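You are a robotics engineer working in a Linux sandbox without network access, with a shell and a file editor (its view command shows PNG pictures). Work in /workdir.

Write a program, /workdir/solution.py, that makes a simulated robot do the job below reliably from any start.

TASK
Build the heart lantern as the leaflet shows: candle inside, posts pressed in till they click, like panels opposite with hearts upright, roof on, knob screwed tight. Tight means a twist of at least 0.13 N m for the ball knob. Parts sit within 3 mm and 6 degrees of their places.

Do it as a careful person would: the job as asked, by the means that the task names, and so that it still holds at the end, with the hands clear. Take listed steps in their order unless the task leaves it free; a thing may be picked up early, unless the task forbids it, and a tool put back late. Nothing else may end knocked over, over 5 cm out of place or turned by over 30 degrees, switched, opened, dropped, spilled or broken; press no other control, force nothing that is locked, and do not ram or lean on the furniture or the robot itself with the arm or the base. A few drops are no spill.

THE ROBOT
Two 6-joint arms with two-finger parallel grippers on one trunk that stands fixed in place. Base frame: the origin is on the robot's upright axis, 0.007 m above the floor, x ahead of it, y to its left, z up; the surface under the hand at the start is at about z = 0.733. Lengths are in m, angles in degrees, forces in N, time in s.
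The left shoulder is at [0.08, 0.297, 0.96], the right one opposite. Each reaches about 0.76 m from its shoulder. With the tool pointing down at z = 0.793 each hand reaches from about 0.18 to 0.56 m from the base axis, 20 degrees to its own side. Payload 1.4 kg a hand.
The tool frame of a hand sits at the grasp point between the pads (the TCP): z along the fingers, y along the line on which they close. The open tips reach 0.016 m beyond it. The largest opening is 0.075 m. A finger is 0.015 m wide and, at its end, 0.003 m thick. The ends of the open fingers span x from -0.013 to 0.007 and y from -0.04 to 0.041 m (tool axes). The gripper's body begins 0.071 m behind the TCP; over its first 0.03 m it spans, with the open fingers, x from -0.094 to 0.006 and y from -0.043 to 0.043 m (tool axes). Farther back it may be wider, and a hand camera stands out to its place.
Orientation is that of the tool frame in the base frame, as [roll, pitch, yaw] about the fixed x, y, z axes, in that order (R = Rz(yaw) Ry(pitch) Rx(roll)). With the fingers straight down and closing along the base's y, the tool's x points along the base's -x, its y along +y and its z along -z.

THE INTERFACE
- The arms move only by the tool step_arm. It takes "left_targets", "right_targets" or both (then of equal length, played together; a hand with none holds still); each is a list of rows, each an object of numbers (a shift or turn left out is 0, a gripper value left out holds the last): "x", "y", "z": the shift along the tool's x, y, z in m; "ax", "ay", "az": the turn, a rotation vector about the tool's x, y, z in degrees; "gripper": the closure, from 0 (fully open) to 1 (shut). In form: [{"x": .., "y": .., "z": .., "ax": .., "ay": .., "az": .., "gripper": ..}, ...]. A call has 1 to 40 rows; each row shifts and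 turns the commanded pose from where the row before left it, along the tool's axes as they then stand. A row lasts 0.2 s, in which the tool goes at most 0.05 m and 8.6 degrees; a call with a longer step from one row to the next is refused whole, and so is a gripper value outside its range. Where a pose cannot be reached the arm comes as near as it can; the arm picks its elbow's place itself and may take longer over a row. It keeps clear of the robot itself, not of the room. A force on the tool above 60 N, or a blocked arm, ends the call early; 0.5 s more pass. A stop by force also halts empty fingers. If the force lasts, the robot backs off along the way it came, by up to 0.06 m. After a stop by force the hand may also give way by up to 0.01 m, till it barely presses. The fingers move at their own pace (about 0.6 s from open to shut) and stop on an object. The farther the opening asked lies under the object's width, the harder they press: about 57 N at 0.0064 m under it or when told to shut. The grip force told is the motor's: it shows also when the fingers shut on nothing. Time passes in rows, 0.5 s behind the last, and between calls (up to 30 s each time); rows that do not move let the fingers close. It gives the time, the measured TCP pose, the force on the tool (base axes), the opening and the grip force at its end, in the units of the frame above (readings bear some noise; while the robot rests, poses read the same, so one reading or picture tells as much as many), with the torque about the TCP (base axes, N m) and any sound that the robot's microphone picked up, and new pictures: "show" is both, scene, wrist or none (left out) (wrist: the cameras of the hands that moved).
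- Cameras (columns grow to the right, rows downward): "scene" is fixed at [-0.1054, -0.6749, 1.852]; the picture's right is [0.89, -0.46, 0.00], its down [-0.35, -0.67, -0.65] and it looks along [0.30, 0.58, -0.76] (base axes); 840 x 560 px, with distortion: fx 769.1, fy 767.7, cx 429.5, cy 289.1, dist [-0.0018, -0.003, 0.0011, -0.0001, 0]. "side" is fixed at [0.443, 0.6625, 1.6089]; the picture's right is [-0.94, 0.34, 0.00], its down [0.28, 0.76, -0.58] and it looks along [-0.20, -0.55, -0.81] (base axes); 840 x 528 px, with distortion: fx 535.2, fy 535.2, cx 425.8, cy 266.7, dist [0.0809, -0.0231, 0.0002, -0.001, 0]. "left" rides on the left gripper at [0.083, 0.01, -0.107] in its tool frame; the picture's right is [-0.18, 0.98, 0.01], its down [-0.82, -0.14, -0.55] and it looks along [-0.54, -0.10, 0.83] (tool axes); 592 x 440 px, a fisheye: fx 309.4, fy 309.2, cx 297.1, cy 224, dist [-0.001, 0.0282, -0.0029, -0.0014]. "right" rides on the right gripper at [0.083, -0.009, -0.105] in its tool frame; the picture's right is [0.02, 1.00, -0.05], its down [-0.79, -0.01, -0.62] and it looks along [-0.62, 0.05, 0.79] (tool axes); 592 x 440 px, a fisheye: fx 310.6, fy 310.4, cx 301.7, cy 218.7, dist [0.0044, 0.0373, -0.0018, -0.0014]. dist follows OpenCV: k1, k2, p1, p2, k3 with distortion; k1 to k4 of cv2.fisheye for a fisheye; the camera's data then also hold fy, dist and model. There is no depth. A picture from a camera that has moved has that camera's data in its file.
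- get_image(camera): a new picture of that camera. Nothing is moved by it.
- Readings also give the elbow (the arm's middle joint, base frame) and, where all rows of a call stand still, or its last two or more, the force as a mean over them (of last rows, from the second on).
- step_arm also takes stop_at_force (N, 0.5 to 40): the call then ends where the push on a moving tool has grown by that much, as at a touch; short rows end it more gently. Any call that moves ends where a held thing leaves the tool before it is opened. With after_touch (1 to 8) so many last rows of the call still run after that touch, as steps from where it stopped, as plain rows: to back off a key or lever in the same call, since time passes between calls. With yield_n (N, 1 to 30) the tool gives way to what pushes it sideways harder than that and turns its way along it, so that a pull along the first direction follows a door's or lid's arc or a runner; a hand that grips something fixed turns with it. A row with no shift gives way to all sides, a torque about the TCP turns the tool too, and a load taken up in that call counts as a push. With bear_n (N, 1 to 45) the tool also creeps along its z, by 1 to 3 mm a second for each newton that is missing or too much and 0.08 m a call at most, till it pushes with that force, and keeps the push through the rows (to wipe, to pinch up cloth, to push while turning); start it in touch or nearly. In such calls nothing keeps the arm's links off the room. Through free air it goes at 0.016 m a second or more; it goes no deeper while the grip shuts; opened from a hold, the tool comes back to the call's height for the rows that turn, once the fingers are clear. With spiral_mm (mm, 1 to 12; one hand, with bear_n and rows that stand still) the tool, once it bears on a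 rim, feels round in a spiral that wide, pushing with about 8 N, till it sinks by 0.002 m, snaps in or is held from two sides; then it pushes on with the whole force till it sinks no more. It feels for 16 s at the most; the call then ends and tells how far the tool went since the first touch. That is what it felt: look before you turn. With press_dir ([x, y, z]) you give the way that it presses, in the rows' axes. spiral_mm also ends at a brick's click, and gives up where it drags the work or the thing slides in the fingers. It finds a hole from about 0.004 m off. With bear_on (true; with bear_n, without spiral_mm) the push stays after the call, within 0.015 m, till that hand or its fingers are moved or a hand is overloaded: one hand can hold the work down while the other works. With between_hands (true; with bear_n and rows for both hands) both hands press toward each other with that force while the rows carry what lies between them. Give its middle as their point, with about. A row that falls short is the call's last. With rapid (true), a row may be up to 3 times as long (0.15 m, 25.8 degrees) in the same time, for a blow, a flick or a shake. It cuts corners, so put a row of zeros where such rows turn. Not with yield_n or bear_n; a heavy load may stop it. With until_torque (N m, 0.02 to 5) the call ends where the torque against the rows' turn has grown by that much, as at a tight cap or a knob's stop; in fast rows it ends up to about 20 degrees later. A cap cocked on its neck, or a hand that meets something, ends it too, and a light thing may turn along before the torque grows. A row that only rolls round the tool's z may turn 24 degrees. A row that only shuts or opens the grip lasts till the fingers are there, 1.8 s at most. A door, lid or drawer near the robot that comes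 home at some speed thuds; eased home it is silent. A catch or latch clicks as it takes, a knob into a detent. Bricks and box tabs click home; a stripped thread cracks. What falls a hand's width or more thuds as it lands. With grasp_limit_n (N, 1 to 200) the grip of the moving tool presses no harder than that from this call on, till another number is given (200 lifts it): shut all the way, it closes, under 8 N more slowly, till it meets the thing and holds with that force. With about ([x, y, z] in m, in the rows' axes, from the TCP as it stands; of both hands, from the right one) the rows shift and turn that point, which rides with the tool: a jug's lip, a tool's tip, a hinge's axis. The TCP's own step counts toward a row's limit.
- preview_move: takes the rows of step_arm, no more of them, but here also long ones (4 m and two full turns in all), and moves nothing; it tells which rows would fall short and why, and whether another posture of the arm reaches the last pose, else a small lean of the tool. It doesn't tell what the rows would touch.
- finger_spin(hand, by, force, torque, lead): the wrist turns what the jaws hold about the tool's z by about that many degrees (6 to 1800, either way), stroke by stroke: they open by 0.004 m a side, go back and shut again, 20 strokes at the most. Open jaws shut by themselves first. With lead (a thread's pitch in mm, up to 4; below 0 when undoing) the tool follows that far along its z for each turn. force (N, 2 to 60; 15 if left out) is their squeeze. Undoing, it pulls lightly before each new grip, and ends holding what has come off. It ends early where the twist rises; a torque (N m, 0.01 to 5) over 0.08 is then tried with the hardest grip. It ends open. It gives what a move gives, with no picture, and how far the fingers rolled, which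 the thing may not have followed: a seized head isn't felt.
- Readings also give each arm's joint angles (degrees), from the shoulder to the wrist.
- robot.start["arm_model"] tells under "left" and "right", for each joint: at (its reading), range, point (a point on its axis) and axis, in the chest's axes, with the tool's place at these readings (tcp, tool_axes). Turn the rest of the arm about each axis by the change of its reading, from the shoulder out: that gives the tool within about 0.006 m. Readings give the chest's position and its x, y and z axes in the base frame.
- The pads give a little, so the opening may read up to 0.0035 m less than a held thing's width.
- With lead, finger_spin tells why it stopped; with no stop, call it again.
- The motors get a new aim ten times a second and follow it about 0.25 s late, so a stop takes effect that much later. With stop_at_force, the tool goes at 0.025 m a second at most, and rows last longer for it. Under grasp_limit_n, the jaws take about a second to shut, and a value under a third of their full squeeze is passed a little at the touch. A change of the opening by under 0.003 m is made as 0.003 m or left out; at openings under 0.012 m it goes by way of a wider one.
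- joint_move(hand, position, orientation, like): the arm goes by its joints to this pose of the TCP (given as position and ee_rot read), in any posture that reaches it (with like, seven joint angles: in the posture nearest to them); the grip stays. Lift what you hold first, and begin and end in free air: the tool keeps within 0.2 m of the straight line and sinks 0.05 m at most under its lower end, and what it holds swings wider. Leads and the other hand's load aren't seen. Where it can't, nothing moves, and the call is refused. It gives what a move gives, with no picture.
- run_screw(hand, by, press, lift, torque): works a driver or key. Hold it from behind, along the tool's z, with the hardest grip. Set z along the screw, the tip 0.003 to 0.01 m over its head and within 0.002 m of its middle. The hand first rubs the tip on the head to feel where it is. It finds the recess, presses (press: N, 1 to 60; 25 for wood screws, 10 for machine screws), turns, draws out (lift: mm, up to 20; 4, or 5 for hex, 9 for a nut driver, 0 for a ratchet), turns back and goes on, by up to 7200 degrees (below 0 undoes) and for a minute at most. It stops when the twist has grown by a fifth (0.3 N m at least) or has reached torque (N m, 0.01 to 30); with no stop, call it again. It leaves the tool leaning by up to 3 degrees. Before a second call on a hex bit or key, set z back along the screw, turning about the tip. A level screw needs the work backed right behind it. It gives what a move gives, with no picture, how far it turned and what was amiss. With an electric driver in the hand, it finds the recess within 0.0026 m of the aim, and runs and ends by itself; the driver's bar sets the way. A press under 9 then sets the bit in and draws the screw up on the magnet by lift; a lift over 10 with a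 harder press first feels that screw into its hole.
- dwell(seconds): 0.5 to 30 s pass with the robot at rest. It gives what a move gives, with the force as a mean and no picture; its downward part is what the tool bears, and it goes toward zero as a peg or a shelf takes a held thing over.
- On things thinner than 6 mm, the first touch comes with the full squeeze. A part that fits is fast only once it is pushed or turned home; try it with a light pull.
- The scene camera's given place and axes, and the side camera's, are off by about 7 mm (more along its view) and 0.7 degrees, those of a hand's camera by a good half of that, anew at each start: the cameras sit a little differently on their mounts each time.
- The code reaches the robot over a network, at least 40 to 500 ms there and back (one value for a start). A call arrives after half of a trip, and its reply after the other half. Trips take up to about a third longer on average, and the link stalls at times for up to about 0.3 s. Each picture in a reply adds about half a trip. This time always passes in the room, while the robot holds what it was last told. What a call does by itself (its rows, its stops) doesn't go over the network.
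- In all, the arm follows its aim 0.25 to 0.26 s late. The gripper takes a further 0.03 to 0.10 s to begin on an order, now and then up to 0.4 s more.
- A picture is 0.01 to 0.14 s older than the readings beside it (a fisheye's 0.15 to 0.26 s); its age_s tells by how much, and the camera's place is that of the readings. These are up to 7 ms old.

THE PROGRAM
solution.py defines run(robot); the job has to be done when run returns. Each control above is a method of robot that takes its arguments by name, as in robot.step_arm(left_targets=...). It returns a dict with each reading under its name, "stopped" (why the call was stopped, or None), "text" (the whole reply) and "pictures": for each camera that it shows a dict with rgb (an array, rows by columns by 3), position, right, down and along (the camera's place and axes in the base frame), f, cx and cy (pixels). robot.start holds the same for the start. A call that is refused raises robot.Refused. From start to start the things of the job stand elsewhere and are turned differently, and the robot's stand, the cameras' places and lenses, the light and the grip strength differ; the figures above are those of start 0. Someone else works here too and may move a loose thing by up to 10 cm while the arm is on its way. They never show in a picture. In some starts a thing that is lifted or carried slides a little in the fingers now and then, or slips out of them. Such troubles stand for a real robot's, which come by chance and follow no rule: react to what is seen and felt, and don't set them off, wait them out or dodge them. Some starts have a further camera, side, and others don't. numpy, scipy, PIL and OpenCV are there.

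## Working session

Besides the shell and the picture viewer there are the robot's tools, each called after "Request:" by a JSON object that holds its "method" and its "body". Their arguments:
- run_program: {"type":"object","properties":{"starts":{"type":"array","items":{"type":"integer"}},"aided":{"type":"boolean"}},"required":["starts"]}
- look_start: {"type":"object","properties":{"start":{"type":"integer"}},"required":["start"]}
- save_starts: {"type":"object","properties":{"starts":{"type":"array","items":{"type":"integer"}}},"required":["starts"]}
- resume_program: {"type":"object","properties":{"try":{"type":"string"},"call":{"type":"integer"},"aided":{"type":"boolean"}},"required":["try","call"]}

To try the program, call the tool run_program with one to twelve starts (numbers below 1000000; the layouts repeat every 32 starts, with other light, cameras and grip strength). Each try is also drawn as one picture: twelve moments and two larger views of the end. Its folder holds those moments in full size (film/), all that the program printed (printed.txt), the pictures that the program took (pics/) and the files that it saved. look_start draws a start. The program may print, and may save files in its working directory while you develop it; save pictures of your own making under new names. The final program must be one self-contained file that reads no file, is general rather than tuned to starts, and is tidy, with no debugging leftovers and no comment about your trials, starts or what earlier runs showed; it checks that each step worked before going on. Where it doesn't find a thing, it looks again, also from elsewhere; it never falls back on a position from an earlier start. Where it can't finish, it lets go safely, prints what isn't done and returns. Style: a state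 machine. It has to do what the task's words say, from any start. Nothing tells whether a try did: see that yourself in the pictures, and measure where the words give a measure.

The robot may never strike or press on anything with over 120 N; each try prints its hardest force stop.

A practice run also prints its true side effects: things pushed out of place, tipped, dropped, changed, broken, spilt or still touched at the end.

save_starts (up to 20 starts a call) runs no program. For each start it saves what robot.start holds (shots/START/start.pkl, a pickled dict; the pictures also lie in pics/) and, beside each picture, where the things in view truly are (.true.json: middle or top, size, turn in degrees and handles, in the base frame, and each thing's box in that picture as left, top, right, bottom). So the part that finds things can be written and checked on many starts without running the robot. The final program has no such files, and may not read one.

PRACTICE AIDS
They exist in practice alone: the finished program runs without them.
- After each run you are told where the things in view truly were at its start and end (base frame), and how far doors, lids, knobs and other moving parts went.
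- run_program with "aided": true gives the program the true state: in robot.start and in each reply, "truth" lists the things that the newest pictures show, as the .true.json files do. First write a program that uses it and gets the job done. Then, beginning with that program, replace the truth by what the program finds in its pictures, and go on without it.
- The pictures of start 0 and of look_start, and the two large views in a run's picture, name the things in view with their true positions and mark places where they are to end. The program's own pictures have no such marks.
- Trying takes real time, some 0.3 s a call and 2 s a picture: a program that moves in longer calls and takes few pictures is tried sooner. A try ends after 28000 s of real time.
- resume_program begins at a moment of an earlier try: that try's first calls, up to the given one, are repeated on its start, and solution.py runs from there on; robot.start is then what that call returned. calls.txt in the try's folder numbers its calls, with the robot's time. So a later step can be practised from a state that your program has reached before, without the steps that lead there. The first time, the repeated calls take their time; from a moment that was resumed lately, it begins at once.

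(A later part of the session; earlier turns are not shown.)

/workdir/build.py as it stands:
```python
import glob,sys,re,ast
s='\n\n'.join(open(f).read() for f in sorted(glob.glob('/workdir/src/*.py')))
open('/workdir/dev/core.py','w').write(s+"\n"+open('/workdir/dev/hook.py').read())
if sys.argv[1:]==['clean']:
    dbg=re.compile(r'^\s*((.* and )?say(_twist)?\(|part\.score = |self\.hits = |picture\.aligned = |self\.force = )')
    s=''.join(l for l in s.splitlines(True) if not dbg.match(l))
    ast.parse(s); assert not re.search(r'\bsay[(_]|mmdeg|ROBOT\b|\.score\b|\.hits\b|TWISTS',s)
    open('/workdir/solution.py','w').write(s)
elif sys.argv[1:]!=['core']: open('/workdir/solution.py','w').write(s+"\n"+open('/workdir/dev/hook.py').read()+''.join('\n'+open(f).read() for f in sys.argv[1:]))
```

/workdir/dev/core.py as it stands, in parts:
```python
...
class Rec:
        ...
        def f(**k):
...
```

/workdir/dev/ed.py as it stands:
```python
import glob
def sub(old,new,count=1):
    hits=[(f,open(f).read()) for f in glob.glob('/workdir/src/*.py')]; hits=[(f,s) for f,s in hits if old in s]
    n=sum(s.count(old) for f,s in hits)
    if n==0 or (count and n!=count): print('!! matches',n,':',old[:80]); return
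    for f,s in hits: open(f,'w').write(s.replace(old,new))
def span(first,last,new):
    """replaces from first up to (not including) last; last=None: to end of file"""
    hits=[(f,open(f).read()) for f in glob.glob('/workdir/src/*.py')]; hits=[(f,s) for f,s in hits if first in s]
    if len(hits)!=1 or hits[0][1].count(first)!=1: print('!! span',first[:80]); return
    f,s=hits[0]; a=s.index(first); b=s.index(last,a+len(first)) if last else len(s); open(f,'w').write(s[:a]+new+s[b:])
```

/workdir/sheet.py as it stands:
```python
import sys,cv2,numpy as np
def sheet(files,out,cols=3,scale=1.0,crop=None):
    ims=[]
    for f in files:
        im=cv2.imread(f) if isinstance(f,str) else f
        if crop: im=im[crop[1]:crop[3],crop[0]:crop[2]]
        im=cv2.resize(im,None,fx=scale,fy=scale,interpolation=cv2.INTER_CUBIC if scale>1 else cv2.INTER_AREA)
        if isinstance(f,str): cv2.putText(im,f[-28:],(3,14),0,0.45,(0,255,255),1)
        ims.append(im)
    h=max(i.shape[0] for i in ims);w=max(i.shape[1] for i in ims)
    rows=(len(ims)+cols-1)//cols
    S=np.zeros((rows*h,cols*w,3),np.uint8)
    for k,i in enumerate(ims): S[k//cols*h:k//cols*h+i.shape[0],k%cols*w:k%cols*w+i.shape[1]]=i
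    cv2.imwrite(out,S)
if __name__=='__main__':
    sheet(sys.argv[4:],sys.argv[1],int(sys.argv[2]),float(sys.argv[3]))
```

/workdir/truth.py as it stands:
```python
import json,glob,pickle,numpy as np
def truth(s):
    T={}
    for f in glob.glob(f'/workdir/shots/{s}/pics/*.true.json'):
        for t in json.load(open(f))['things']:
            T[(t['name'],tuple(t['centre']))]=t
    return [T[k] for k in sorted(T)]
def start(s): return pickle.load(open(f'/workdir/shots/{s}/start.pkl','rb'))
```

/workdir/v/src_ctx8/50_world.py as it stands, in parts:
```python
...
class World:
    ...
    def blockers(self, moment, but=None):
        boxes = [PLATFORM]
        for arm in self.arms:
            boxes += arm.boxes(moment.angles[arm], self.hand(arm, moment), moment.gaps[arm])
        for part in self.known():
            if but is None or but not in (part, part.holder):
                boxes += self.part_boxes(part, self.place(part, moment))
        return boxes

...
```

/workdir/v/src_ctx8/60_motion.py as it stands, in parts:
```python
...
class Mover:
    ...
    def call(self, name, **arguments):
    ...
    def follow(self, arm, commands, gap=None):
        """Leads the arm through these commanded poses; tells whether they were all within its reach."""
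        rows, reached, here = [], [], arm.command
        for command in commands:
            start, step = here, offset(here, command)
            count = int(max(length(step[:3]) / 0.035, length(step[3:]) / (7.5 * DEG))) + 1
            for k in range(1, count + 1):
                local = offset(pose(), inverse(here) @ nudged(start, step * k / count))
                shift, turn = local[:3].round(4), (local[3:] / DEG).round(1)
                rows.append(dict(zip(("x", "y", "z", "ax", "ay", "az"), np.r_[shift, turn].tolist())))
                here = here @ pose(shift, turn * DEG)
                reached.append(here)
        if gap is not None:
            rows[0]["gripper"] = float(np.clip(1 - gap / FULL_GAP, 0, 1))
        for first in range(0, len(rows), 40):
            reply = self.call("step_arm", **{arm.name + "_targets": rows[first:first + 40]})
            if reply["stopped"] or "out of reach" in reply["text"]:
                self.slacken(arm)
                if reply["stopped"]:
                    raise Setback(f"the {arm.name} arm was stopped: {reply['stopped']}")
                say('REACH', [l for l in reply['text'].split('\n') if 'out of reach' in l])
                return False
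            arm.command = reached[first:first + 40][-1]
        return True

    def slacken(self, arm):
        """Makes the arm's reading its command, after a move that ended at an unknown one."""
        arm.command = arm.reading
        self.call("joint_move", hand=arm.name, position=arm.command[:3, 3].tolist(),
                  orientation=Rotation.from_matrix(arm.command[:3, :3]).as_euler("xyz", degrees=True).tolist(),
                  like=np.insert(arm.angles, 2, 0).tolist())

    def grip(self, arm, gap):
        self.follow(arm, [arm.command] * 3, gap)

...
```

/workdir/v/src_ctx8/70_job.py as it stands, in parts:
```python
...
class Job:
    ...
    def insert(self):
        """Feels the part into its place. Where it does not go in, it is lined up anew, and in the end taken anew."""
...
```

```bash
cd /workdir && export OMP_NUM_THREADS=1 OPENBLAS_NUM_THREADS=1 && cat > /tmp/e.py <<'E'
from ed import *
sub("""                self.slacken(arm)
                if reply""","""                self.slacken()
                if reply""")
span("    def slacken(self, arm):","    def grip(self, arm, gap):",'''    def slacken(self):
        """Makes the arms' readings their commands, after a move that left them at unknown ones."""
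        for arm in self.world.arms:
            arm.command = arm.reading
            self.call("joint_move", hand=arm.name, position=arm.command[:3, 3].tolist(),
                      orientation=Rotation.from_matrix(arm.command[:3, :3]).as_euler("xyz", degrees=True).tolist(),
                      like=np.insert(arm.angles, 2, 0).tolist())

''')
sub("""        for arm in self.arms:
            self.mover.slacken(arm)
            for lookout""","""        self.mover.slacken()
        for arm in self.arms:
            for lookout""")
E
PYTHONPATH=dev python3 /tmp/e.py; ls runs/040_start2046 runs/040_start2046/film runs/040_start2046/st | head -70 | tr '\n' ' '; grep -h REFUSED runs/03[0-9]_*/dbg.txt runs/040*/dbg.txt | cut -c1-200 | head; cat dev/x.py; cat dev/show.py; cat dev/cmp.py | head -40
```

```text
runs/040_start2046: calls.txt dbg dbg.txt film film.png log.pkl pics printed.txt solution.py st  runs/040_start2046/film: 00_0s.png 01_51s.png 02_98s.png 03_182s.png 04_300s.png 05_464s.png 06_651s.png 07_850s.png 08_1050s.png 09_1298s.png 10_1605s.png 11_1916s.png  runs/040_start2046/st: 000_survey.pkl 054_choose.pkl 054_reach.pkl 059_take.pkl 071_line_up.pkl 080_set_down.pkl 081_release.pkl 089_choose.pkl 089_reach.pkl 094_take.pkl 105_line_up.pkl 115_insert.pkl 117_release.pkl 125_choose.pkl 125_reach.pkl 130_take.pkl 142_line_up.pkl 144_recover.pkl 147_survey.pkl 201_choose.pkl 201_reach.pkl 206_take.pkl 218_line_up.pkl 229_insert.pkl 231_press.pkl 233_release.pkl 241_choose.pkl 241_reach.pkl 246_take.pkl 258_line_up.pkl 267_insert.pkl 269_press.pkl 271_release.pkl 279_choose.pkl 279_reach.pkl 284_take.pkl 295_line_up.pkl 305_insert.pkl 307_press.pkl 309_release.pkl 317_choose.pkl 317_reach.pkl 322_recover.pkl 710 REFUSED joint_move it found no way there; nothing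 moved
def _run(robot):
    job=Job(robot); drive(job,job.survey)
import sys,cv2,numpy as np
d=sys.argv[1]; ims=[]
for a in sys.argv[2:]:
    im=cv2.imread(f'/workdir/runs/{d}/dbg/{int(a[:-1]):03d}.jpg'); im=im[:,:1184] if a[-1]=='l' else im[:,-1184:]
    im=cv2.resize(im[:620,130:1060],None,fx=.7,fy=.7,interpolation=cv2.INTER_AREA); cv2.putText(im,a,(5,425),0,.6,(0,0,255),2); ims.append(im)
if len(ims)%2: ims.append(ims[0]*0)
cv2.imwrite('/workdir/v/b.jpg',np.vstack([np.hstack(ims[i:i+2]) for i in range(0,len(ims),2)]))
import sys; sys.path.insert(0,'/workdir/dev'); sys.path.insert(0,'/workdir')
from core import *
import core
from truth import truth,start
from sheet import sheet
def tname(t): 
    n=t['name']; return n if 'rack' in n else n.split()[-1]
def tpose(t): return pose([*t['centre'][:2],(t['foot_top_z'][0]*2+t['centre'][2]-t['size'][2]/2)/3])@turned(Z,t['yaw'])
def compare(w,tr):
    out=[]
    for p in w.parts:
        n=p.shape.name; k=n if 'rack' in n else n.split()[-1]; c=[tpose(t) for t in tr if tname(t)==k]
        sc=getattr(p,'score',1)
        if p.pose is None: out.append(f'{n} {sc:.2f} MISSING'); continue
        if not c: out.append(f'{n} {sc:.2f} ?'); continue
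        T=min(c,key=lambda T:length(T[:3,3]-p.pose[:3,3])); d=(p.pose[:3,3]-T[:3,3])/MM; per=p.shape.period
        if p is w.base: d0=d
        else: d=d-d0
        out.append(f"{n[:6]} {sc:.2f} ({d[0]:.0f},{d[1]:.0f},{d[2]:.0f}|{((heading(p.pose)-heading(T)+per/2)%per-per/2) if per else 0:.0f},{lean(p.pose):.1f})")
    return ' '.join(out).replace('-0,','0,').replace('-0|','0|')
def calls(d):
    f=open(d+'/log.pkl','rb'); L=[]
    while True:
        try: L.append(pickle.load(f))
        except EOFError: return L
import glob
from PIL import Image
def state_at(d,n):
    return load([f for f in sorted(glob.glob(d+'/st/*.pkl')) if int(f.split('/')[-1].split('_')[0])<=n][-1])
def pic_at(d,n,L):
    fs=sorted((f for f in glob.glob(d+'/pics/*.png') if '/000_' not in f),key=lambda f:int(f.split('/')[-1].split('_')[0]))
    return np.array(Image.open(fs[sum(c[0]=='get_image' for c in L[:n])]).convert('RGB'))
def moment_at(d,n,j,L):
    """the look that ended with call n"""
    for a in j.arms: a.read(L[n-2][2])
    return Moment(j.arms,[Picture(a,pic_at(d,n-1+k,L)) for k,a in enumerate(j.arms)])
def state_at(d,n):
    fs=sorted(glob.glob(d+'/st/*.pkl'),key=lambda f:(int(f.split('/')[-1].split('_')[0]),os.path.getmtime(f)))
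    return load([f for f in fs if int(f.split('/')[-1].split('_')[0])<=n][-1])
def tour_at(d,n,j,L):
```

```bash
cd /workdir && export OMP_NUM_THREADS=1 OPENBLAS_NUM_THREADS=1 && cat > /tmp/e.py <<'E'
from ed import *
sub("""            arm.command = arm.reading
            self.call("joint_move\"""","""            arm.command = arm.reading
        for arm in self.world.arms:
            self.call("joint_move\"""")
E
PYTHONPATH=dev python3 /tmp/e.py; sed -n 40,70p dev/cmp.py; cat dev/x3.py; python3 - <<'E'
import cv2,numpy as np,glob
fs=sorted(glob.glob('runs/040_start2046/pics/*.png'),key=lambda f:int(f.split('/')[-1].split('_')[0]))
print(len(fs),[f.split('/')[-1] for f in fs[30:75:3]])
a=cv2.imread('runs/040_start2046/film/05_464s.png'); b=cv2.imread(fs[34]); c=cv2.imread(fs[35]);d=cv2.imread(sorted(glob.glob('runs/031_start4/film/*'))[-1])
print(a.shape,b.shape,d.shape)
R=lambda x:cv2.resize(x,(592,420))
cv2.imwrite('v/b.jpg',np.vstack([np.hstack([R(a),R(d)]),np.hstack([R(b),R(c)])]))
E
```

```text
def tour_at(d,n,j,L):
    """the tour that ended at call n"""
    ms=[]
    for k in range(n,0,-1):
        if L[k][0]=='get_image':
            if L[k-1][0]=='get_image' or len(ms)==16: break
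            for a in j.arms: a.read(L[k-1][2])
            ms.insert(0,Moment(j.arms,[Picture(j.arms[L[k][1]['camera']=='right'],pic_at(d,k,L))]))
    return ms
core.say=print
def insert(self):
    step,mover,world=self.step,self.mover,self.world; arm,part=step.arm,step.part
    def rep(t): say('   ',t,mmdeg(offset(world.base.pose@step.seat,world.place(part))).round(1),'lag',mmdeg(offset(arm.command,arm.reading)).round(1),arm.force,arm.torque,arm.gap)
    if part.shape is STOPAT: return None
    aside=np.zeros(3); mover.text=''
    for k in range(8):
        final=world.base.pose@step.seat@inverse(part.pose); tip=part.pose[:3,3]
        mover.slide(arm,pose(aside)@raised(final,step.depth-2.5*MM),tip,LIGHT_TOUCH)
        miss=offset(raised(world.base.pose@step.seat,step.depth),world.place(part)); say('PECK',mmdeg(miss).round(1))
        if miss[2]<-2.5*MM: break
        aside-=0.4*miss[:3]*(1,1,0)
        mover.slide(arm,raised(final,step.depth+8*MM),tip)
        self.look(part,world.base)
    else: return None
    mover.slide(arm,final,tip,LIGHT_TOUCH); rep('down')
    T=arm.reading; f0=2.5
    if part.shape is POST:
        for f in (7,10,13,16,20,25,30):
            if 'snap' in mover.text: break
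            mover.follow(arm,arm.pressing(T,np.linspace(f0,f,4)[1:])); f0=f
    mover.follow(arm,arm.pressing(T,np.linspace(f0,0.5,6)[1:])); rep('back')
    world.put(part,inverse(world.base.pose)@world.place(part),spread(1,1),world.base); part.seat=step.number
    mover.grip(arm,step.opening); mover.lift(arm,step.hover+.01)
    self.look(part,world.base); say('   sits',mmdeg(offset(step.seat,part.pose)))
    mover.rest(mover.other(arm)); mover.rest(arm); return self.choose
Job.insert=insert
STOPAT=ROOF
def _run(robot):
    job=Job(robot); drive(job,job.survey)
def extra(): return [l for l in ROBOT.last['text'].split('\n') if not l.startswith(('left','right','chest','time'))]
def tr():
    r=ROBOT.get_image(camera='right'); say('TRUE',[(t['yaw'],t['tilt']) for t in r['truth'] if 'knob' in t['name'] or 'roof' in t['name']])
def _run(robot):
    job,c,final,seat,h=load('/workdir/runs/022_start26/k8.pkl'); ROBOT.n=519
    step,mover,world=job.step,job.mover,job.world; arm,part=step.arm,step.part; roof=world.parts[-4]; s=world.scale*MM
    def rep(t): say('   ',t,mmdeg(offset(world.place(part)@grasp,world.hand(arm))).round(1)[:3],'lag',(arm.angles-arm.solve(arm.command)[0]).round(1),arm.force,arm.torque,arm.gap,extra())
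    grasp=pose(Z*KNOB_MIDDLE*s)@pointing(0,10)@pose((3*MM,0,-6.5*MM))
    world.put(part,pose(roof.pose[:3,3]+Z*ROOF_TOP*s),spread(1,0),world.base)
    hits=0
    for k in range(4):
        mover.grip(arm,.05); job.look(world.base,roof,part); part.pose=pose(part.pose[:3,3]); say('knob on roof',(inverse(roof.pose)@part.pose)[:3,3]/s-Z*ROOF_TOP)
        def at(a): return world.reading_for(arm,pose(world.place(part)[:3,3])@turned(Z,a)@grasp)
        now=(heading(arm.reading)+360)%360-180; say(now)
        mover.follow(arm,at(np.linspace(now,60,26))); mover.approach(arm,pose(world.place(part)[:3,3])@turned(Z,60)@grasp,1*MM)
        mover.grip(arm,0,grasp_limit_n=LIM); rep('shut'); tr()
        for a in range(60,-120,-15):
            mover.follow(arm,[arm.pressing(at(x),1.5) for x in (a-5,a-10,a-15)]); hits+=abs(arm.torque[2])>.14
            if hits:
                mover.grip(arm,0,grasp_limit_n=200); say(ROBOT.last['left_finger_force'])
                for x in range(a-15,a-100,-4):
                    mover.follow(arm,[arm.pressing(at(x),1.5 if x>a-50 else 6)]*2); rep(x); tr()
                return
            if hits>5: break
        tr()
        if hits>5: break
    say(ROBOT.last['left_finger_force']); world.update(mover.snapshot(*job.arms),{})
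LIM=20
264 ['110_left.png', '120_right.png', '131_left.png', '138_right.png', '152_left.png', '161_right.png', '173_left.png', '190_left.png', '200_left.png', '210_left.png', '222_right.png', '232_right.png', '244_left.png', '253_right.png', '264_left.png']
(400, 640, 3) (440, 592, 3) (400, 640, 3)
```

View /workdir/v/b.jpg

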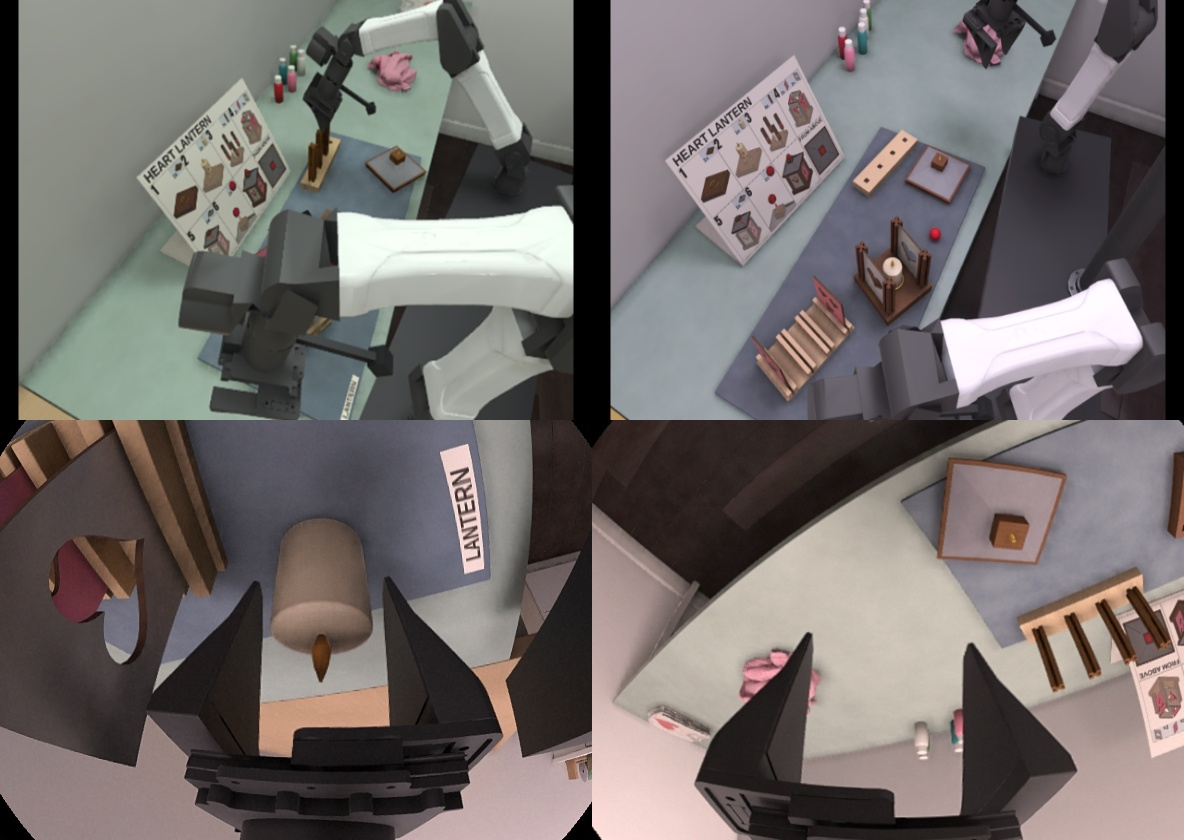

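```bash
cd /workdir && grep -n -A9 "def slacken" src/60_motion.py
```

```text
76:    def slacken(self):
77-        """Makes the arms' readings their commands, after a move that left them at unknown ones."""
78-        for arm in self.world.arms:
79-            arm.command = arm.reading
80-        for arm in self.world.arms:
81-            self.call("joint_move", hand=arm.name, position=arm.command[:3, 3].tolist(),
82-                      orientation=Rotation.from_matrix(arm.command[:3, :3]).as_euler("xyz", degrees=True).tolist(),
83-                      like=np.insert(arm.angles, 2, 0).tolist())
84-
85-    def grip(self, arm, gap):
```

```bash
cd /workdir && export OMP_NUM_THREADS=1 OPENBLAS_NUM_THREADS=1 && python3 build.py clean && python3 dev/lint.py && cp solution.py v/clean_2.py && wc -l solution.py
```

```text
once: ['run']
unused globals: []
attrs never read: set()
long: []
2189 solution.py
```

Request:
{"method": "run_program", "body": {"starts": [3000,3001,3002,3003,3004,3005,3006,3007,3008,3009,3010,3011]}}

```text
start 3000: the program ran to its end; ended at 1549 s after 855 calls; force stops 0; side effects: none; picture: runs/041_start3000/film.png
truly, at the start (base frame, m): lantern base middle [0.399, 0.176, 0.766], turned -6.0 degrees; flameless candle middle [0.559, 0.335, 0.789], turned -101.0 degrees; lantern panel middle [0.335, 0.343, 0.813], turned -81.0 degrees; lantern panel middle [0.386, 0.351, 0.813], turned -81.0 degrees; lantern panel middle [0.486, 0.366, 0.813], turned -81.0 degrees; lantern panel middle [0.436, 0.359, 0.813], turned -81.0 degrees; lantern roof middle [0.408, -0.043, 0.785], turned -27.0 degrees; lantern post middle [0.542, -0.178, 0.821], turned 79.0 degrees; lantern post middle [0.547, -0.123, 0.821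], turned 1.0 degrees; lantern post middle [0.552, -0.068, 0.821], turned -89.0 degrees; lantern post middle [0.557, -0.012, 0.821], turned 1.0 degrees; ball knob middle [0.642, -0.086, 0.756], turned 85.0 degrees; panel rack middle [0.411, 0.355, 0.764], turned 9.0 degrees; lantern project board middle [0.422, 0.134, 0.747], turned -81.0 degrees; post rack middle [0.55, -0.095, 0.761], turned 85.0 degrees
truly, at the end (base frame, m): lantern base middle [0.401, 0.181, 0.766], turned -10.0 degrees; flameless candle middle [0.401, 0.181, 0.811], turned 130.0 degrees; lantern panel middle [0.408, 0.227, 0.828], turned 170.0 degrees; lantern panel middle [0.355, 0.19, 0.828], turned 80.0 degrees; lantern panel middle [0.446, 0.173, 0.828], turned 80.0 degrees; lantern panel middle [0.392, 0.136, 0.828], turned 170.0 degrees; lantern roof middle [0.401, 0.181, 0.909], turned -11.0 degrees; lantern post middle [0.438, 0.127, 0.823], turned 81.0 degrees; lantern post middle [0.347, 0.143, 0.823], turned 80.0 degrees; lantern post middle [0.363, 0.235, 0.823], turned -10.0 degrees; lantern post middle [0.454, 0.218, 0.823], turned -10.0 degrees; ball knob middle [0.401, 0.181, 0.946], turned 81.0 degrees; panel rack middle [0.41, 0.355, 0.764], turned 9.0 degrees; lantern project board middle [0.422, 0.135, 0.747], turned -81.0 degrees

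start 3001: the program ran to its end; ended at 1455 s after 804 calls; force stops 0; side effects: none; picture: runs/041_start3001/film.png
truly, at the start (base frame, m): lantern base middle [0.317, -0.065, 0.755], turned -3.0 degrees; flameless candle middle [0.243, 0.091, 0.78], turned -107.0 degrees; lantern panel middle [0.397, 0.252, 0.805], turned -158.0 degrees; lantern panel middle [0.406, 0.197, 0.805], turned -159.0 degrees; lantern panel middle [0.409, 0.167, 0.805], turned -154.0 degrees; lantern panel middle [0.446, 0.096, 0.805], turned -159.0 degrees; lantern roof middle [0.232, -0.386, 0.775], turned 170.0 degrees; lantern post middle [0.402, -0.385, 0.814], turned 148.0 degrees; lantern post middle [0.428, -0.332, 0.814], turned -116.0 degrees; lantern post middle [0.453, -0.279, 0.814], turned -20.0 degrees; lantern post middle [0.479, -0.225, 0.814], turned 150.0 degrees; ball knob middle [0.493, 0.028, 0.753], turned 103.0 degrees; post rack middle [0.44, -0.305, 0.75], turned 64.0 degrees; lantern project board middle [0.355, -0.065, 0.735], turned -96.0 degrees; panel rack middle [0.416, 0.171, 0.754], turned -69.0 degrees; lantern leaflet middle [0.666, -0.1, 0.858], turned -97.0 degrees
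truly, at the end (base frame, m): lantern base middle [0.316, -0.064, 0.755], turned -3.0 degrees; flameless candle middle [0.315, -0.065, 0.804], turned -168.0 degrees; lantern panel middle [0.318, -0.015, 0.821], turned 177.0 degrees; lantern panel middle [0.266, -0.06, 0.821], turned 86.0 degrees; lantern panel middle [0.365, -0.066, 0.821], turned 87.0 degrees; lantern panel middle [0.313, -0.113, 0.821], turned 177.0 degrees; lantern roof middle [0.316, -0.064, 0.908], turned 86.0 degrees; lantern post middle [0.362, -0.116, 0.817], turned 88.0 degrees; lantern post middle [0.368, -0.017, 0.817], turned 176.0 degrees; lantern post middle [0.263, -0.11, 0.817], turned -94.0 degrees; lantern post middle [0.269, -0.012, 0.817], turned 176.0 degrees; ball knob middle [0.316, -0.064, 0.947], turned -19.0 degrees; post rack middle [0.439, -0.305, 0.75], turned 64.0 degrees; panel rack middle [0.416, 0.172, 0.754], turned -69.0 degrees

start 3002: the program ran to its end; ended at 1396 s after 879 calls; force stops 0; side effects: none; picture: runs/041_start3002/film.png
truly, at the start (base frame, m): lantern base middle [0.405, 0.092, 0.755], turned 102.0 degrees; flameless candle middle [0.345, 0.518, 0.779], turned 23.0 degrees; lantern panel middle [0.387, 0.451, 0.803], turned 15.0 degrees; lantern panel middle [0.395, 0.399, 0.803], turned -165.0 degrees; lantern panel middle [0.421, 0.299, 0.803], turned -165.0 degrees; lantern panel middle [0.398, 0.371, 0.803], turned -171.0 degrees; lantern roof middle [0.384, -0.123, 0.775], turned 100.0 degrees; lantern post middle [0.6, 0.031, 0.811], turned 89.0 degrees; lantern post middle [0.599, -0.025, 0.811], turned 89.0 degrees; lantern post middle [0.598, -0.081, 0.811], turned 95.0 degrees; lantern post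 middle [0.596, -0.138, 0.811], turned 175.0 degrees; ball knob middle [0.257, 0.246, 0.754], turned 53.0 degrees; lantern project board middle [0.43, 0.144, 0.736], turned -76.0 degrees; panel rack middle [0.402, 0.374, 0.754], turned -75.0 degrees; post rack middle [0.598, -0.053, 0.751], turned -91.0 degrees
truly, at the end (base frame, m): lantern base middle [0.404, 0.091, 0.755], turned 101.0 degrees; flameless candle middle [0.404, 0.09, 0.802], turned 22.0 degrees; lantern panel middle [0.412, 0.045, 0.818], turned 11.0 degrees; lantern panel middle [0.449, 0.1, 0.818], turned 101.0 degrees; lantern panel middle [0.358, 0.082, 0.818], turned 101.0 degrees; lantern panel middle [0.394, 0.137, 0.818], turned -169.0 degrees; lantern roof middle [0.404, 0.091, 0.9], turned 100.0 degrees; lantern post middle [0.459, 0.054, 0.814], turned 11.0 degrees; lantern post middle [0.441, 0.146, 0.814], turned 102.0 degrees; lantern post middle [0.367, 0.036, 0.814], turned 101.0 degrees; lantern post middle [0.349, 0.127, 0.814], turned -78.0 degrees; ball knob middle [0.404, 0.091, 0.938], turned -87.0 degrees; panel rack middle [0.402, 0.374, 0.754], turned -75.0 degrees; lantern project board middle [0.43, 0.144, 0.736], turned -76.0 degrees

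start 3003: the program ran to its end; ended at 1654 s after 919 calls; force stops 0; side effects: none; picture: runs/041_start3003/film.png
truly, at the start (base frame, m): lantern base middle [0.357, 0.105, 0.756], turned -79.0 degrees; flameless candle middle [0.214, 0.108, 0.779], turned 15.0 degrees; lantern panel middle [0.408, 0.344, 0.803], turned -108.0 degrees; lantern panel middle [0.457, 0.328, 0.803], turned -108.0 degrees; lantern panel middle [0.33, 0.363, 0.803], turned 67.0 degrees; lantern panel middle [0.36, 0.359, 0.803], turned 72.0 degrees; lantern roof middle [0.354, -0.181, 0.775], turned -20.0 degrees; lantern post middle [0.529, -0.214, 0.811], turned 103.0 degrees; lantern post middle [0.52, -0.159, 0.811], turned 4.0 degrees; lantern post middle [0.51, -0.105, 0.811], turned -80.0 degrees; lantern post middle [0.501, -0.05, 0.811], turned 94.0 degrees; ball knob middle [0.505, 0.061, 0.754], turned -91.0 degrees; lantern project board middle [0.369, 0.113, 0.737], turned -82.0 degrees; panel rack middle [0.384, 0.352, 0.755], turned 162.0 degrees; lantern leaflet middle [0.678, 0.128, 0.862], turned -85.0 degrees; pink t-shirt middle [0.53, -0.728, 0.761], its own corners (two of the hem, then the upper outer ends) [[0.466, -0.719, 0.734], [0.506, -0.801, 0.734], [0.54, -0.824, 0.734], [0.475, -0.653, 0.734]], the middle of its top edge [0.632, -0.735, 0.735], 20% lying open
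truly, at the end (base frame, m): lantern base middle [0.357, 0.112, 0.756], turned -98.0 degrees; flameless candle middle [0.358, 0.111, 0.802], turned -29.0 degrees; lantern panel middle [0.311, 0.117, 0.818], turned 83.0 degrees; lantern panel middle [0.351, 0.066, 0.818], turned 173.0 degrees; lantern panel middle [0.363, 0.158, 0.818], turned -7.0 degrees; lantern panel middle [0.403, 0.106, 0.818], turned -97.0 degrees; lantern roof middle [0.357, 0.112, 0.899], turned -99.0 degrees; lantern post middle [0.305, 0.072, 0.814], turned 83.0 degrees; lantern post middle [0.397, 0.06, 0.814], turned -8.0 degrees; lantern post middle [0.318, 0.164, 0.814], turned -8.0 degrees; lantern post middle [0.409, 0.152, 0.814], turned 82.0 degrees; ball knob middle [0.357, 0.112, 0.935], turned 99.0 degrees; panel rack middle [0.383, 0.352, 0.755], turned 162.0 degrees; lantern project board middle [0.369, 0.113, 0.737], turned -82.0 degrees
Setback: the knob is not where it was.

start 3004: the program ran to its end; ended at 1522 s after 882 calls; force stops 0; side effects: none; picture: runs/041_start3004/film.png
truly, at the start (base frame, m): lantern base middle [0.461, -0.136, 0.761], turned 116.0 degrees; flameless candle middle [0.343, 0.164, 0.788], turned 109.0 degrees; lantern panel middle [0.496, 0.135, 0.815], turned 160.0 degrees; lantern panel middle [0.468, 0.089, 0.815], turned 154.0 degrees; lantern panel middle [0.438, 0.058, 0.815], turned -28.0 degrees; lantern panel middle [0.411, 0.006, 0.815], turned -28.0 degrees; lantern roof middle [0.238, -0.453, 0.782], turned 74.0 degrees; lantern post middle [0.359, -0.511, 0.824], turned 54.0 degrees; lantern post middle [0.392, -0.457, 0.824], turned 142.0 degrees; lantern post middle [0.425, -0.402,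 0.824], turned -25.0 degrees; lantern post middle [0.458, -0.348, 0.824], turned -25.0 degrees; ball knob middle [0.261, 0.08, 0.759], turned -113.0 degrees; post rack middle [0.408, -0.429, 0.755], turned 59.0 degrees; lantern project board middle [0.375, -0.141, 0.74], turned -103.0 degrees; panel rack middle [0.452, 0.083, 0.759], turned -118.0 degrees
truly, at the end (base frame, m): lantern base middle [0.298, -0.135, 0.761], turned 179.0 degrees; flameless candle middle [0.299, -0.135, 0.813], turned 46.0 degrees; lantern panel middle [0.298, -0.081, 0.832], turned 179.0 degrees; lantern panel middle [0.245, -0.134, 0.832], turned 89.0 degrees; lantern panel middle [0.351, -0.134, 0.832], turned -91.0 degrees; lantern panel middle [0.296, -0.188, 0.832], turned -1.0 degrees; lantern roof middle [0.297, -0.134, 0.925], turned -92.0 degrees; lantern post middle [0.352, -0.082, 0.827], turned -1.0 degrees; lantern post middle [0.244, -0.187, 0.827], turned 89.0 degrees; lantern post middle [0.35, -0.189, 0.827], turned -91.0 degrees; lantern post middle [0.245, -0.081, 0.827], turned -1.0 degrees; ball knob middle [0.297, -0.134, 0.968], turned -138.0 degrees; post rack middle [0.408, -0.429, 0.755], turned 59.0 degrees; lantern project board middle [0.375, -0.141, 0.74], turned -103.0 degrees

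start 3005: the program ran to its end; ended at 2024 s after 1174 calls; force stops 0; side effects: none; picture: runs/041_start3005/film.png
truly, at the start (base frame, m): lantern base middle [0.392, -0.084, 0.772], turned -85.0 degrees; flameless candle middle [0.562, -0.034, 0.799], turned -7.0 degrees; lantern panel middle [0.523, 0.072, 0.826], turned 7.0 degrees; lantern panel middle [0.519, 0.104, 0.826], turned -1.0 degrees; lantern panel middle [0.502, 0.244, 0.826], turned 7.0 degrees; lantern panel middle [0.509, 0.187, 0.826], turned 7.0 degrees; lantern roof middle [0.315, -0.459, 0.793], turned -167.0 degrees; lantern post middle [0.502, -0.216, 0.835], turned 84.0 degrees; lantern post middle [0.496, -0.278, 0.835], turned 85.0 degrees; lantern post middle [0.491, -0.341, 0.835], turned 85.0 degrees; lantern post middle [0.486, -0.404, 0.835], turned 92.0 degrees; ball knob middle [0.398, -0.188, 0.771], turned -10.0 degrees; post rack middle [0.494, -0.31, 0.767], turned -95.0 degrees; lantern project board middle [0.435, -0.075, 0.752], turned -100.0 degrees; panel rack middle [0.513, 0.158, 0.771], turned 97.0 degrees
truly, at the end (base frame, m): lantern base middle [0.394, -0.085, 0.772], turned -85.0 degrees; flameless candle middle [0.393, -0.085, 0.824], turned -19.0 degrees; lantern panel middle [0.398, -0.137, 0.843], turned 5.0 degrees; lantern panel middle [0.445, -0.08, 0.843], turned -85.0 degrees; lantern panel middle [0.341, -0.089, 0.843], turned -85.0 degrees; lantern panel middle [0.388, -0.033, 0.843], turned 5.0 degrees; lantern roof middle [0.393, -0.085, 0.935], turned -177.0 degrees; lantern post middle [0.441, -0.028, 0.838], turned 4.0 degrees; lantern post middle [0.45, -0.133, 0.838], turned 94.0 degrees; lantern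 post middle [0.337, -0.037, 0.838], turned -176.0 degrees; lantern post middle [0.346, -0.142, 0.838], turned 94.0 degrees; ball knob middle [0.393, -0.085, 0.977], turned -82.0 degrees; post rack middle [0.494, -0.31, 0.767], turned -95.0 degrees; panel rack middle [0.513, 0.158, 0.771], turned 97.0 degrees

start 3006: the program ran to its end; ended at 1728 s after 1031 calls; force stops 0; side effects: none; picture: runs/041_start3006/film.png
truly, at the start (base frame, m): lantern base middle [0.482, -0.042, 0.761], turned 34.0 degrees; flameless candle middle [0.278, 0.305, 0.786], turned -98.0 degrees; lantern panel middle [0.333, 0.242, 0.811], turned -107.0 degrees; lantern panel middle [0.385, 0.226, 0.811], turned -107.0 degrees; lantern panel middle [0.488, 0.194, 0.811], turned 72.0 degrees; lantern panel middle [0.436, 0.21, 0.811], turned -107.0 degrees; lantern roof middle [0.361, -0.327, 0.781], turned 65.0 degrees; lantern post middle [0.592, -0.306, 0.82], turned -79.0 degrees; lantern post middle [0.581, -0.249, 0.82], turned -170.0 degrees; lantern post middle [0.569, -0.191, 0.82], turned -163.0 degrees; lantern post middle [0.558, -0.133, 0.82], turned 95.0 degrees; ball knob middle [0.235, 0.037, 0.759], turned -68.0 degrees; lantern project board middle [0.412, -0.007, 0.742], turned -81.0 degrees; panel rack middle [0.41, 0.218, 0.76], turned -17.0 degrees; post rack middle [0.575, -0.22, 0.756], turned 101.0 degrees
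truly, at the end (base frame, m): lantern base middle [0.395, 0.002, 0.761], turned -1.0 degrees; flameless candle middle [0.395, 0.001, 0.81], turned 178.0 degrees; lantern panel middle [0.444, 0.0, 0.827], turned 89.0 degrees; lantern panel middle [0.394, -0.047, 0.827], turned 178.0 degrees; lantern panel middle [0.396, 0.051, 0.827], turned -1.0 degrees; lantern panel middle [0.346, 0.002, 0.827], turned 88.0 degrees; lantern roof middle [0.395, 0.002, 0.913], turned -2.0 degrees; lantern post middle [0.446, 0.05, 0.823], turned -92.0 degrees; lantern post middle [0.443, -0.048, 0.823], turned 178.0 degrees; lantern post middle [0.345, -0.046, 0.823], turned 178.0 degrees; lantern post middle [0.348, 0.052, 0.823], turned 178.0 degrees; ball knob middle [0.395, 0.002, 0.952], turned -44.0 degrees; panel rack middle [0.41, 0.218, 0.76], turned -17.0 degrees

start 3007: the program ran to its end; ended at 1791 s after 911 calls; force stops 0; side effects: none; picture: runs/041_start3007/film.png
truly, at the start (base frame, m): lantern base middle [0.434, -0.141, 0.755], turned 145.0 degrees; flameless candle middle [0.571, 0.239, 0.782], turned -118.0 degrees; lantern panel middle [0.618, 0.06, 0.808], turned 63.0 degrees; lantern panel middle [0.568, 0.085, 0.808], turned -117.0 degrees; lantern panel middle [0.466, 0.136, 0.808], turned 63.0 degrees; lantern panel middle [0.496, 0.11, 0.808], turned -113.0 degrees; lantern roof middle [0.317, -0.38, 0.777], turned -114.0 degrees; lantern post middle [0.437, -0.489, 0.817], turned -117.0 degrees; lantern post middle [0.465, -0.434, 0.817], turned -117.0 degrees; lantern post middle [0.493, -0.379, 0.817], turned 147.0 degrees; lantern post middle [0.52, -0.324, 0.817], turned -117.0 degrees; ball knob middle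 [0.416, -0.288, 0.754], turned -15.0 degrees; post rack middle [0.479, -0.406, 0.75], turned 63.0 degrees; lantern project board middle [0.444, -0.132, 0.735], turned -102.0 degrees; panel rack middle [0.542, 0.098, 0.754], turned -27.0 degrees
truly, at the end (base frame, m): lantern base middle [0.434, -0.143, 0.755], turned 144.0 degrees; flameless candle middle [0.434, -0.143, 0.806], turned -178.0 degrees; lantern panel middle [0.475, -0.174, 0.824], turned 54.0 degrees; lantern panel middle [0.463, -0.101, 0.824], turned 144.0 degrees; lantern panel middle [0.403, -0.184, 0.824], turned -36.0 degrees; lantern panel middle [0.392, -0.114, 0.824], turned -126.0 degrees; lantern roof middle [0.434, -0.143, 0.914], turned -127.0 degrees; lantern post middle [0.362, -0.155, 0.82], turned 144.0 degrees; lantern post middle [0.506, -0.131, 0.82], turned 144.0 degrees; lantern post middle [0.422, -0.071, 0.82], turned 144.0 degrees; lantern post middle [0.446, -0.215, 0.82], turned 144.0 degrees; ball knob middle [0.434, -0.143, 0.955], turned 15.0 degrees; post rack middle [0.479, -0.407, 0.75], turned 63.0 degrees; lantern project board middle [0.444, -0.132, 0.735], turned -102.0 degrees

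start 3008: the program ran to its end; ended at 1823 s after 1019 calls; force stops 0; side effects: none; picture: runs/041_start3008/film.png
truly, at the start (base frame, m): lantern base middle [0.402, 0.194, 0.758], turned 76.0 degrees; flameless candle middle [0.28, 0.068, 0.785], turned 42.0 degrees; lantern panel middle [0.319, 0.303, 0.811], turned 0.0 degrees; lantern panel middle [0.305, 0.376, 0.811], turned 0.0 degrees; lantern panel middle [0.305, 0.491, 0.811], turned 180.0 degrees; lantern panel middle [0.308, 0.412, 0.811], turned -1.0 degrees; lantern roof middle [0.366, -0.203, 0.779], turned -76.0 degrees; lantern post middle [0.508, -0.159, 0.82], turned -81.0 degrees; lantern post middle [0.505, -0.096, 0.82], turned 99.0 degrees; lantern post middle [0.502, -0.033, 0.82], turned -174.0 degrees; lantern post middle [0.498, 0.03, 0.82], turned -87.0 degrees; ball knob middle [0.181, 0.248, 0.756], turned 86.0 degrees; panel rack middle [0.305, 0.405, 0.756], turned 90.0 degrees; lantern project board middle [0.338, 0.171, 0.737], turned -78.0 degrees; post rack middle [0.503, -0.064, 0.752], turned 93.0 degrees; lantern leaflet middle [0.667, 0.228, 0.865], turned -90.0 degrees
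truly, at the end (base frame, m): lantern base middle [0.404, 0.176, 0.758], turned 0.0 degrees; flameless candle middle [0.404, 0.177, 0.81], turned 6.0 degrees; lantern panel middle [0.403, 0.228, 0.828], turned 0.0 degrees; lantern panel middle [0.351, 0.177, 0.828], turned -90.0 degrees; lantern panel middle [0.456, 0.177, 0.828], turned 90.0 degrees; lantern panel middle [0.403, 0.124, 0.828], turned 0.0 degrees; lantern roof middle [0.404, 0.177, 0.92], turned 0.0 degrees; lantern post middle [0.351, 0.229, 0.824], turned 0.0 degrees; lantern post middle [0.351, 0.123, 0.824], turned 180.0 degrees; lantern post middle [0.456, 0.123, 0.824], turned 91.0 degrees; lantern post middle [0.456, 0.229, 0.824], turned -90.0 degrees; ball knob middle [0.404, 0.177, 0.962], turned 86.0 degrees; panel rack middle [0.305, 0.405, 0.756], turned 90.0 degrees; lantern project board middle [0.339, 0.171, 0.737], turned -78.0 degrees
Setback: the candle is not where it was.

start 3009: the program ran to its end; ended at 1965 s after 1008 calls; force stops 0; side effects: none; picture: runs/041_start3009/film.png
truly, at the start (base frame, m): lantern base middle [0.379, 0.089, 0.762], turned -170.0 degrees; flameless candle middle [0.557, 0.174, 0.788], turned 4.0 degrees; lantern panel middle [0.366, 0.244, 0.813], turned -17.0 degrees; lantern panel middle [0.383, 0.297, 0.813], turned -17.0 degrees; lantern panel middle [0.399, 0.35, 0.813], turned -17.0 degrees; lantern panel middle [0.415, 0.403, 0.813], turned -17.0 degrees; lantern roof middle [0.359, -0.104, 0.783], turned -79.0 degrees; lantern post middle [0.613, -0.241, 0.822], turned -68.0 degrees; lantern post middle [0.59, -0.185, 0.822], turned -68.0 degrees; lantern post middle [0.567, -0.129, 0.822], turned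 -68.0 degrees; lantern post middle [0.544, -0.073, 0.822], turned -68.0 degrees; ball knob middle [0.608, 0.034, 0.76], turned 172.0 degrees; panel rack middle [0.391, 0.324, 0.76], turned 73.0 degrees; lantern project board middle [0.433, 0.076, 0.742], turned -76.0 degrees; post rack middle [0.579, -0.157, 0.757], turned 112.0 degrees; lantern leaflet middle [0.758, 0.151, 0.864], turned -76.0 degrees
truly, at the end (base frame, m): lantern base middle [0.38, 0.093, 0.762], turned -170.0 degrees; flameless candle middle [0.38, 0.092, 0.812], turned 16.0 degrees; lantern panel middle [0.33, 0.084, 0.83], turned -81.0 degrees; lantern panel middle [0.388, 0.043, 0.83], turned 10.0 degrees; lantern panel middle [0.371, 0.142, 0.83], turned 9.0 degrees; lantern panel middle [0.429, 0.102, 0.83], turned -80.0 degrees; lantern roof middle [0.381, 0.094, 0.918], turned -81.0 degrees; lantern post middle [0.421, 0.151, 0.825], turned -81.0 degrees; lantern post middle [0.438, 0.051, 0.825], turned -81.0 degrees; lantern post middle [0.338, 0.035, 0.825], turned -81.0 degrees; lantern post middle [0.322, 0.134, 0.825], turned 9.0 degrees; ball knob middle [0.381, 0.094, 0.958], turned -179.0 degrees; panel rack middle [0.391, 0.323, 0.76], turned 72.0 degrees

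start 3010: the program ran to its end; ended at 1733 s after 1064 calls; force stops 0; side effects: none; picture: runs/041_start3010/film.png
truly, at the start (base frame, m): lantern base middle [0.375, -0.019, 0.773], turned -97.0 degrees; flameless candle middle [0.412, 0.313, 0.798], turned -117.0 degrees; lantern panel middle [0.568, 0.154, 0.823], turned 94.0 degrees; lantern panel middle [0.53, 0.156, 0.823], turned 95.0 degrees; lantern panel middle [0.422, 0.146, 0.823], turned 95.0 degrees; lantern panel middle [0.476, 0.151, 0.823], turned 95.0 degrees; lantern roof middle [0.334, -0.331, 0.793], turned 8.0 degrees; lantern post middle [0.498, -0.423, 0.832], turned -89.0 degrees; lantern post middle [0.497, -0.364, 0.832], turned -173.0 degrees; lantern post middle [0.496, -0.306, 0.832], turned -5.0 degrees; lantern post middle [0.495, -0.247, 0.832], turned -89.0 degrees; ball knob middle [0.382, -0.207, 0.772], turned -71.0 degrees; post rack middle [0.496, -0.335, 0.768], turned 91.0 degrees; lantern project board middle [0.432, -0.053, 0.754], turned -101.0 degrees; panel rack middle [0.503, 0.154, 0.772], turned -175.0 degrees
truly, at the end (base frame, m): lantern base middle [0.378, -0.02, 0.773], turned -99.0 degrees; flameless candle middle [0.378, -0.02, 0.822], turned -133.0 degrees; lantern panel middle [0.37, -0.068, 0.839], turned 171.0 degrees; lantern panel middle [0.427, -0.026, 0.839], turned 81.0 degrees; lantern panel middle [0.33, -0.011, 0.839], turned 81.0 degrees; lantern panel middle [0.385, 0.029, 0.839], turned 171.0 degrees; lantern roof middle [0.378, -0.02, 0.925], turned -10.0 degrees; lantern post middle [0.337, 0.036, 0.835], turned -9.0 degrees; lantern post middle [0.42, -0.076, 0.835], turned 171.0 degrees; lantern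 post middle [0.323, -0.061, 0.835], turned -8.0 degrees; lantern post middle [0.434, 0.021, 0.835], turned -99.0 degrees; ball knob middle [0.378, -0.02, 0.964], turned 79.0 degrees; post rack middle [0.493, -0.335, 0.768], turned 91.0 degrees; panel rack middle [0.501, 0.153, 0.772], turned -175.0 degrees

start 3011: the program ran to its end; ended at 1861 s after 1127 calls; force stops 0; side effects: none; picture: runs/041_start3011/film.png
truly, at the start (base frame, m): lantern base middle [0.414, -0.138, 0.765], turned -128.0 degrees; flameless candle middle [0.542, -0.157, 0.791], turned 54.0 degrees; lantern panel middle [0.491, 0.189, 0.817], turned 173.0 degrees; lantern panel middle [0.478, 0.107, 0.817], turned -174.0 degrees; lantern panel middle [0.472, 0.024, 0.817], turned 173.0 degrees; lantern panel middle [0.478, 0.079, 0.817], turned 173.0 degrees; lantern roof middle [0.278, -0.47, 0.786], turned 110.0 degrees; lantern post middle [0.438, -0.462, 0.825], turned -107.0 degrees; lantern post middle [0.456, -0.405, 0.825], turned -11.0 degrees; lantern post middle [0.473, -0.347, 0.825], turned 162.0 degrees; lantern post middle [0.491, -0.289, 0.825], turned 67.0 degrees; ball knob middle [0.307, -0.05, 0.764], turned 29.0 degrees; post rack middle [0.464, -0.376, 0.76], turned 73.0 degrees; panel rack middle [0.481, 0.106, 0.764], turned -97.0 degrees; lantern project board middle [0.416, -0.137, 0.746], turned -101.0 degrees
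truly, at the end (base frame, m): lantern base middle [0.415, -0.14, 0.765], turned -128.0 degrees; flameless candle middle [0.416, -0.139, 0.815], turned 98.0 degrees; lantern panel middle [0.446, -0.1, 0.833], turned 142.0 degrees; lantern panel middle [0.375, -0.109, 0.833], turned -128.0 degrees; lantern panel middle [0.454, -0.171, 0.833], turned -128.0 degrees; lantern panel middle [0.383, -0.179, 0.833], turned 142.0 degrees; lantern roof middle [0.415, -0.14, 0.921], turned 141.0 degrees; lantern post middle [0.407, -0.069, 0.828], turned 52.0 degrees; lantern post middle [0.486, -0.131, 0.828], turned 142.0 degrees; lantern post middle [0.423, -0.21, 0.828], turned 51.0 degrees; lantern post middle [0.344, -0.148, 0.828], turned -38.0 degrees; ball knob middle [0.415, -0.14, 0.961], turned 108.0 degrees; post rack middle [0.464, -0.376, 0.76], turned 73.0 degrees; lantern project board middle [0.416, -0.137, 0.746], turned -101.0 degrees
```

```bash
cd /workdir && python3 - <<'E'
import cv2,numpy as np,glob
ims=[]
for s in range(3000,3012):
    f=cv2.imread(f'runs/041_start{s}/film.png'); 
    ims.append(f)
print(ims[0].shape)
cv2.imwrite('v/b.jpg',cv2.resize(ims[3],None,fx=.75,fy=.75,interpolation=cv2.INTER_AREA))
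E
```

```text
(1000, 1280, 3)
```

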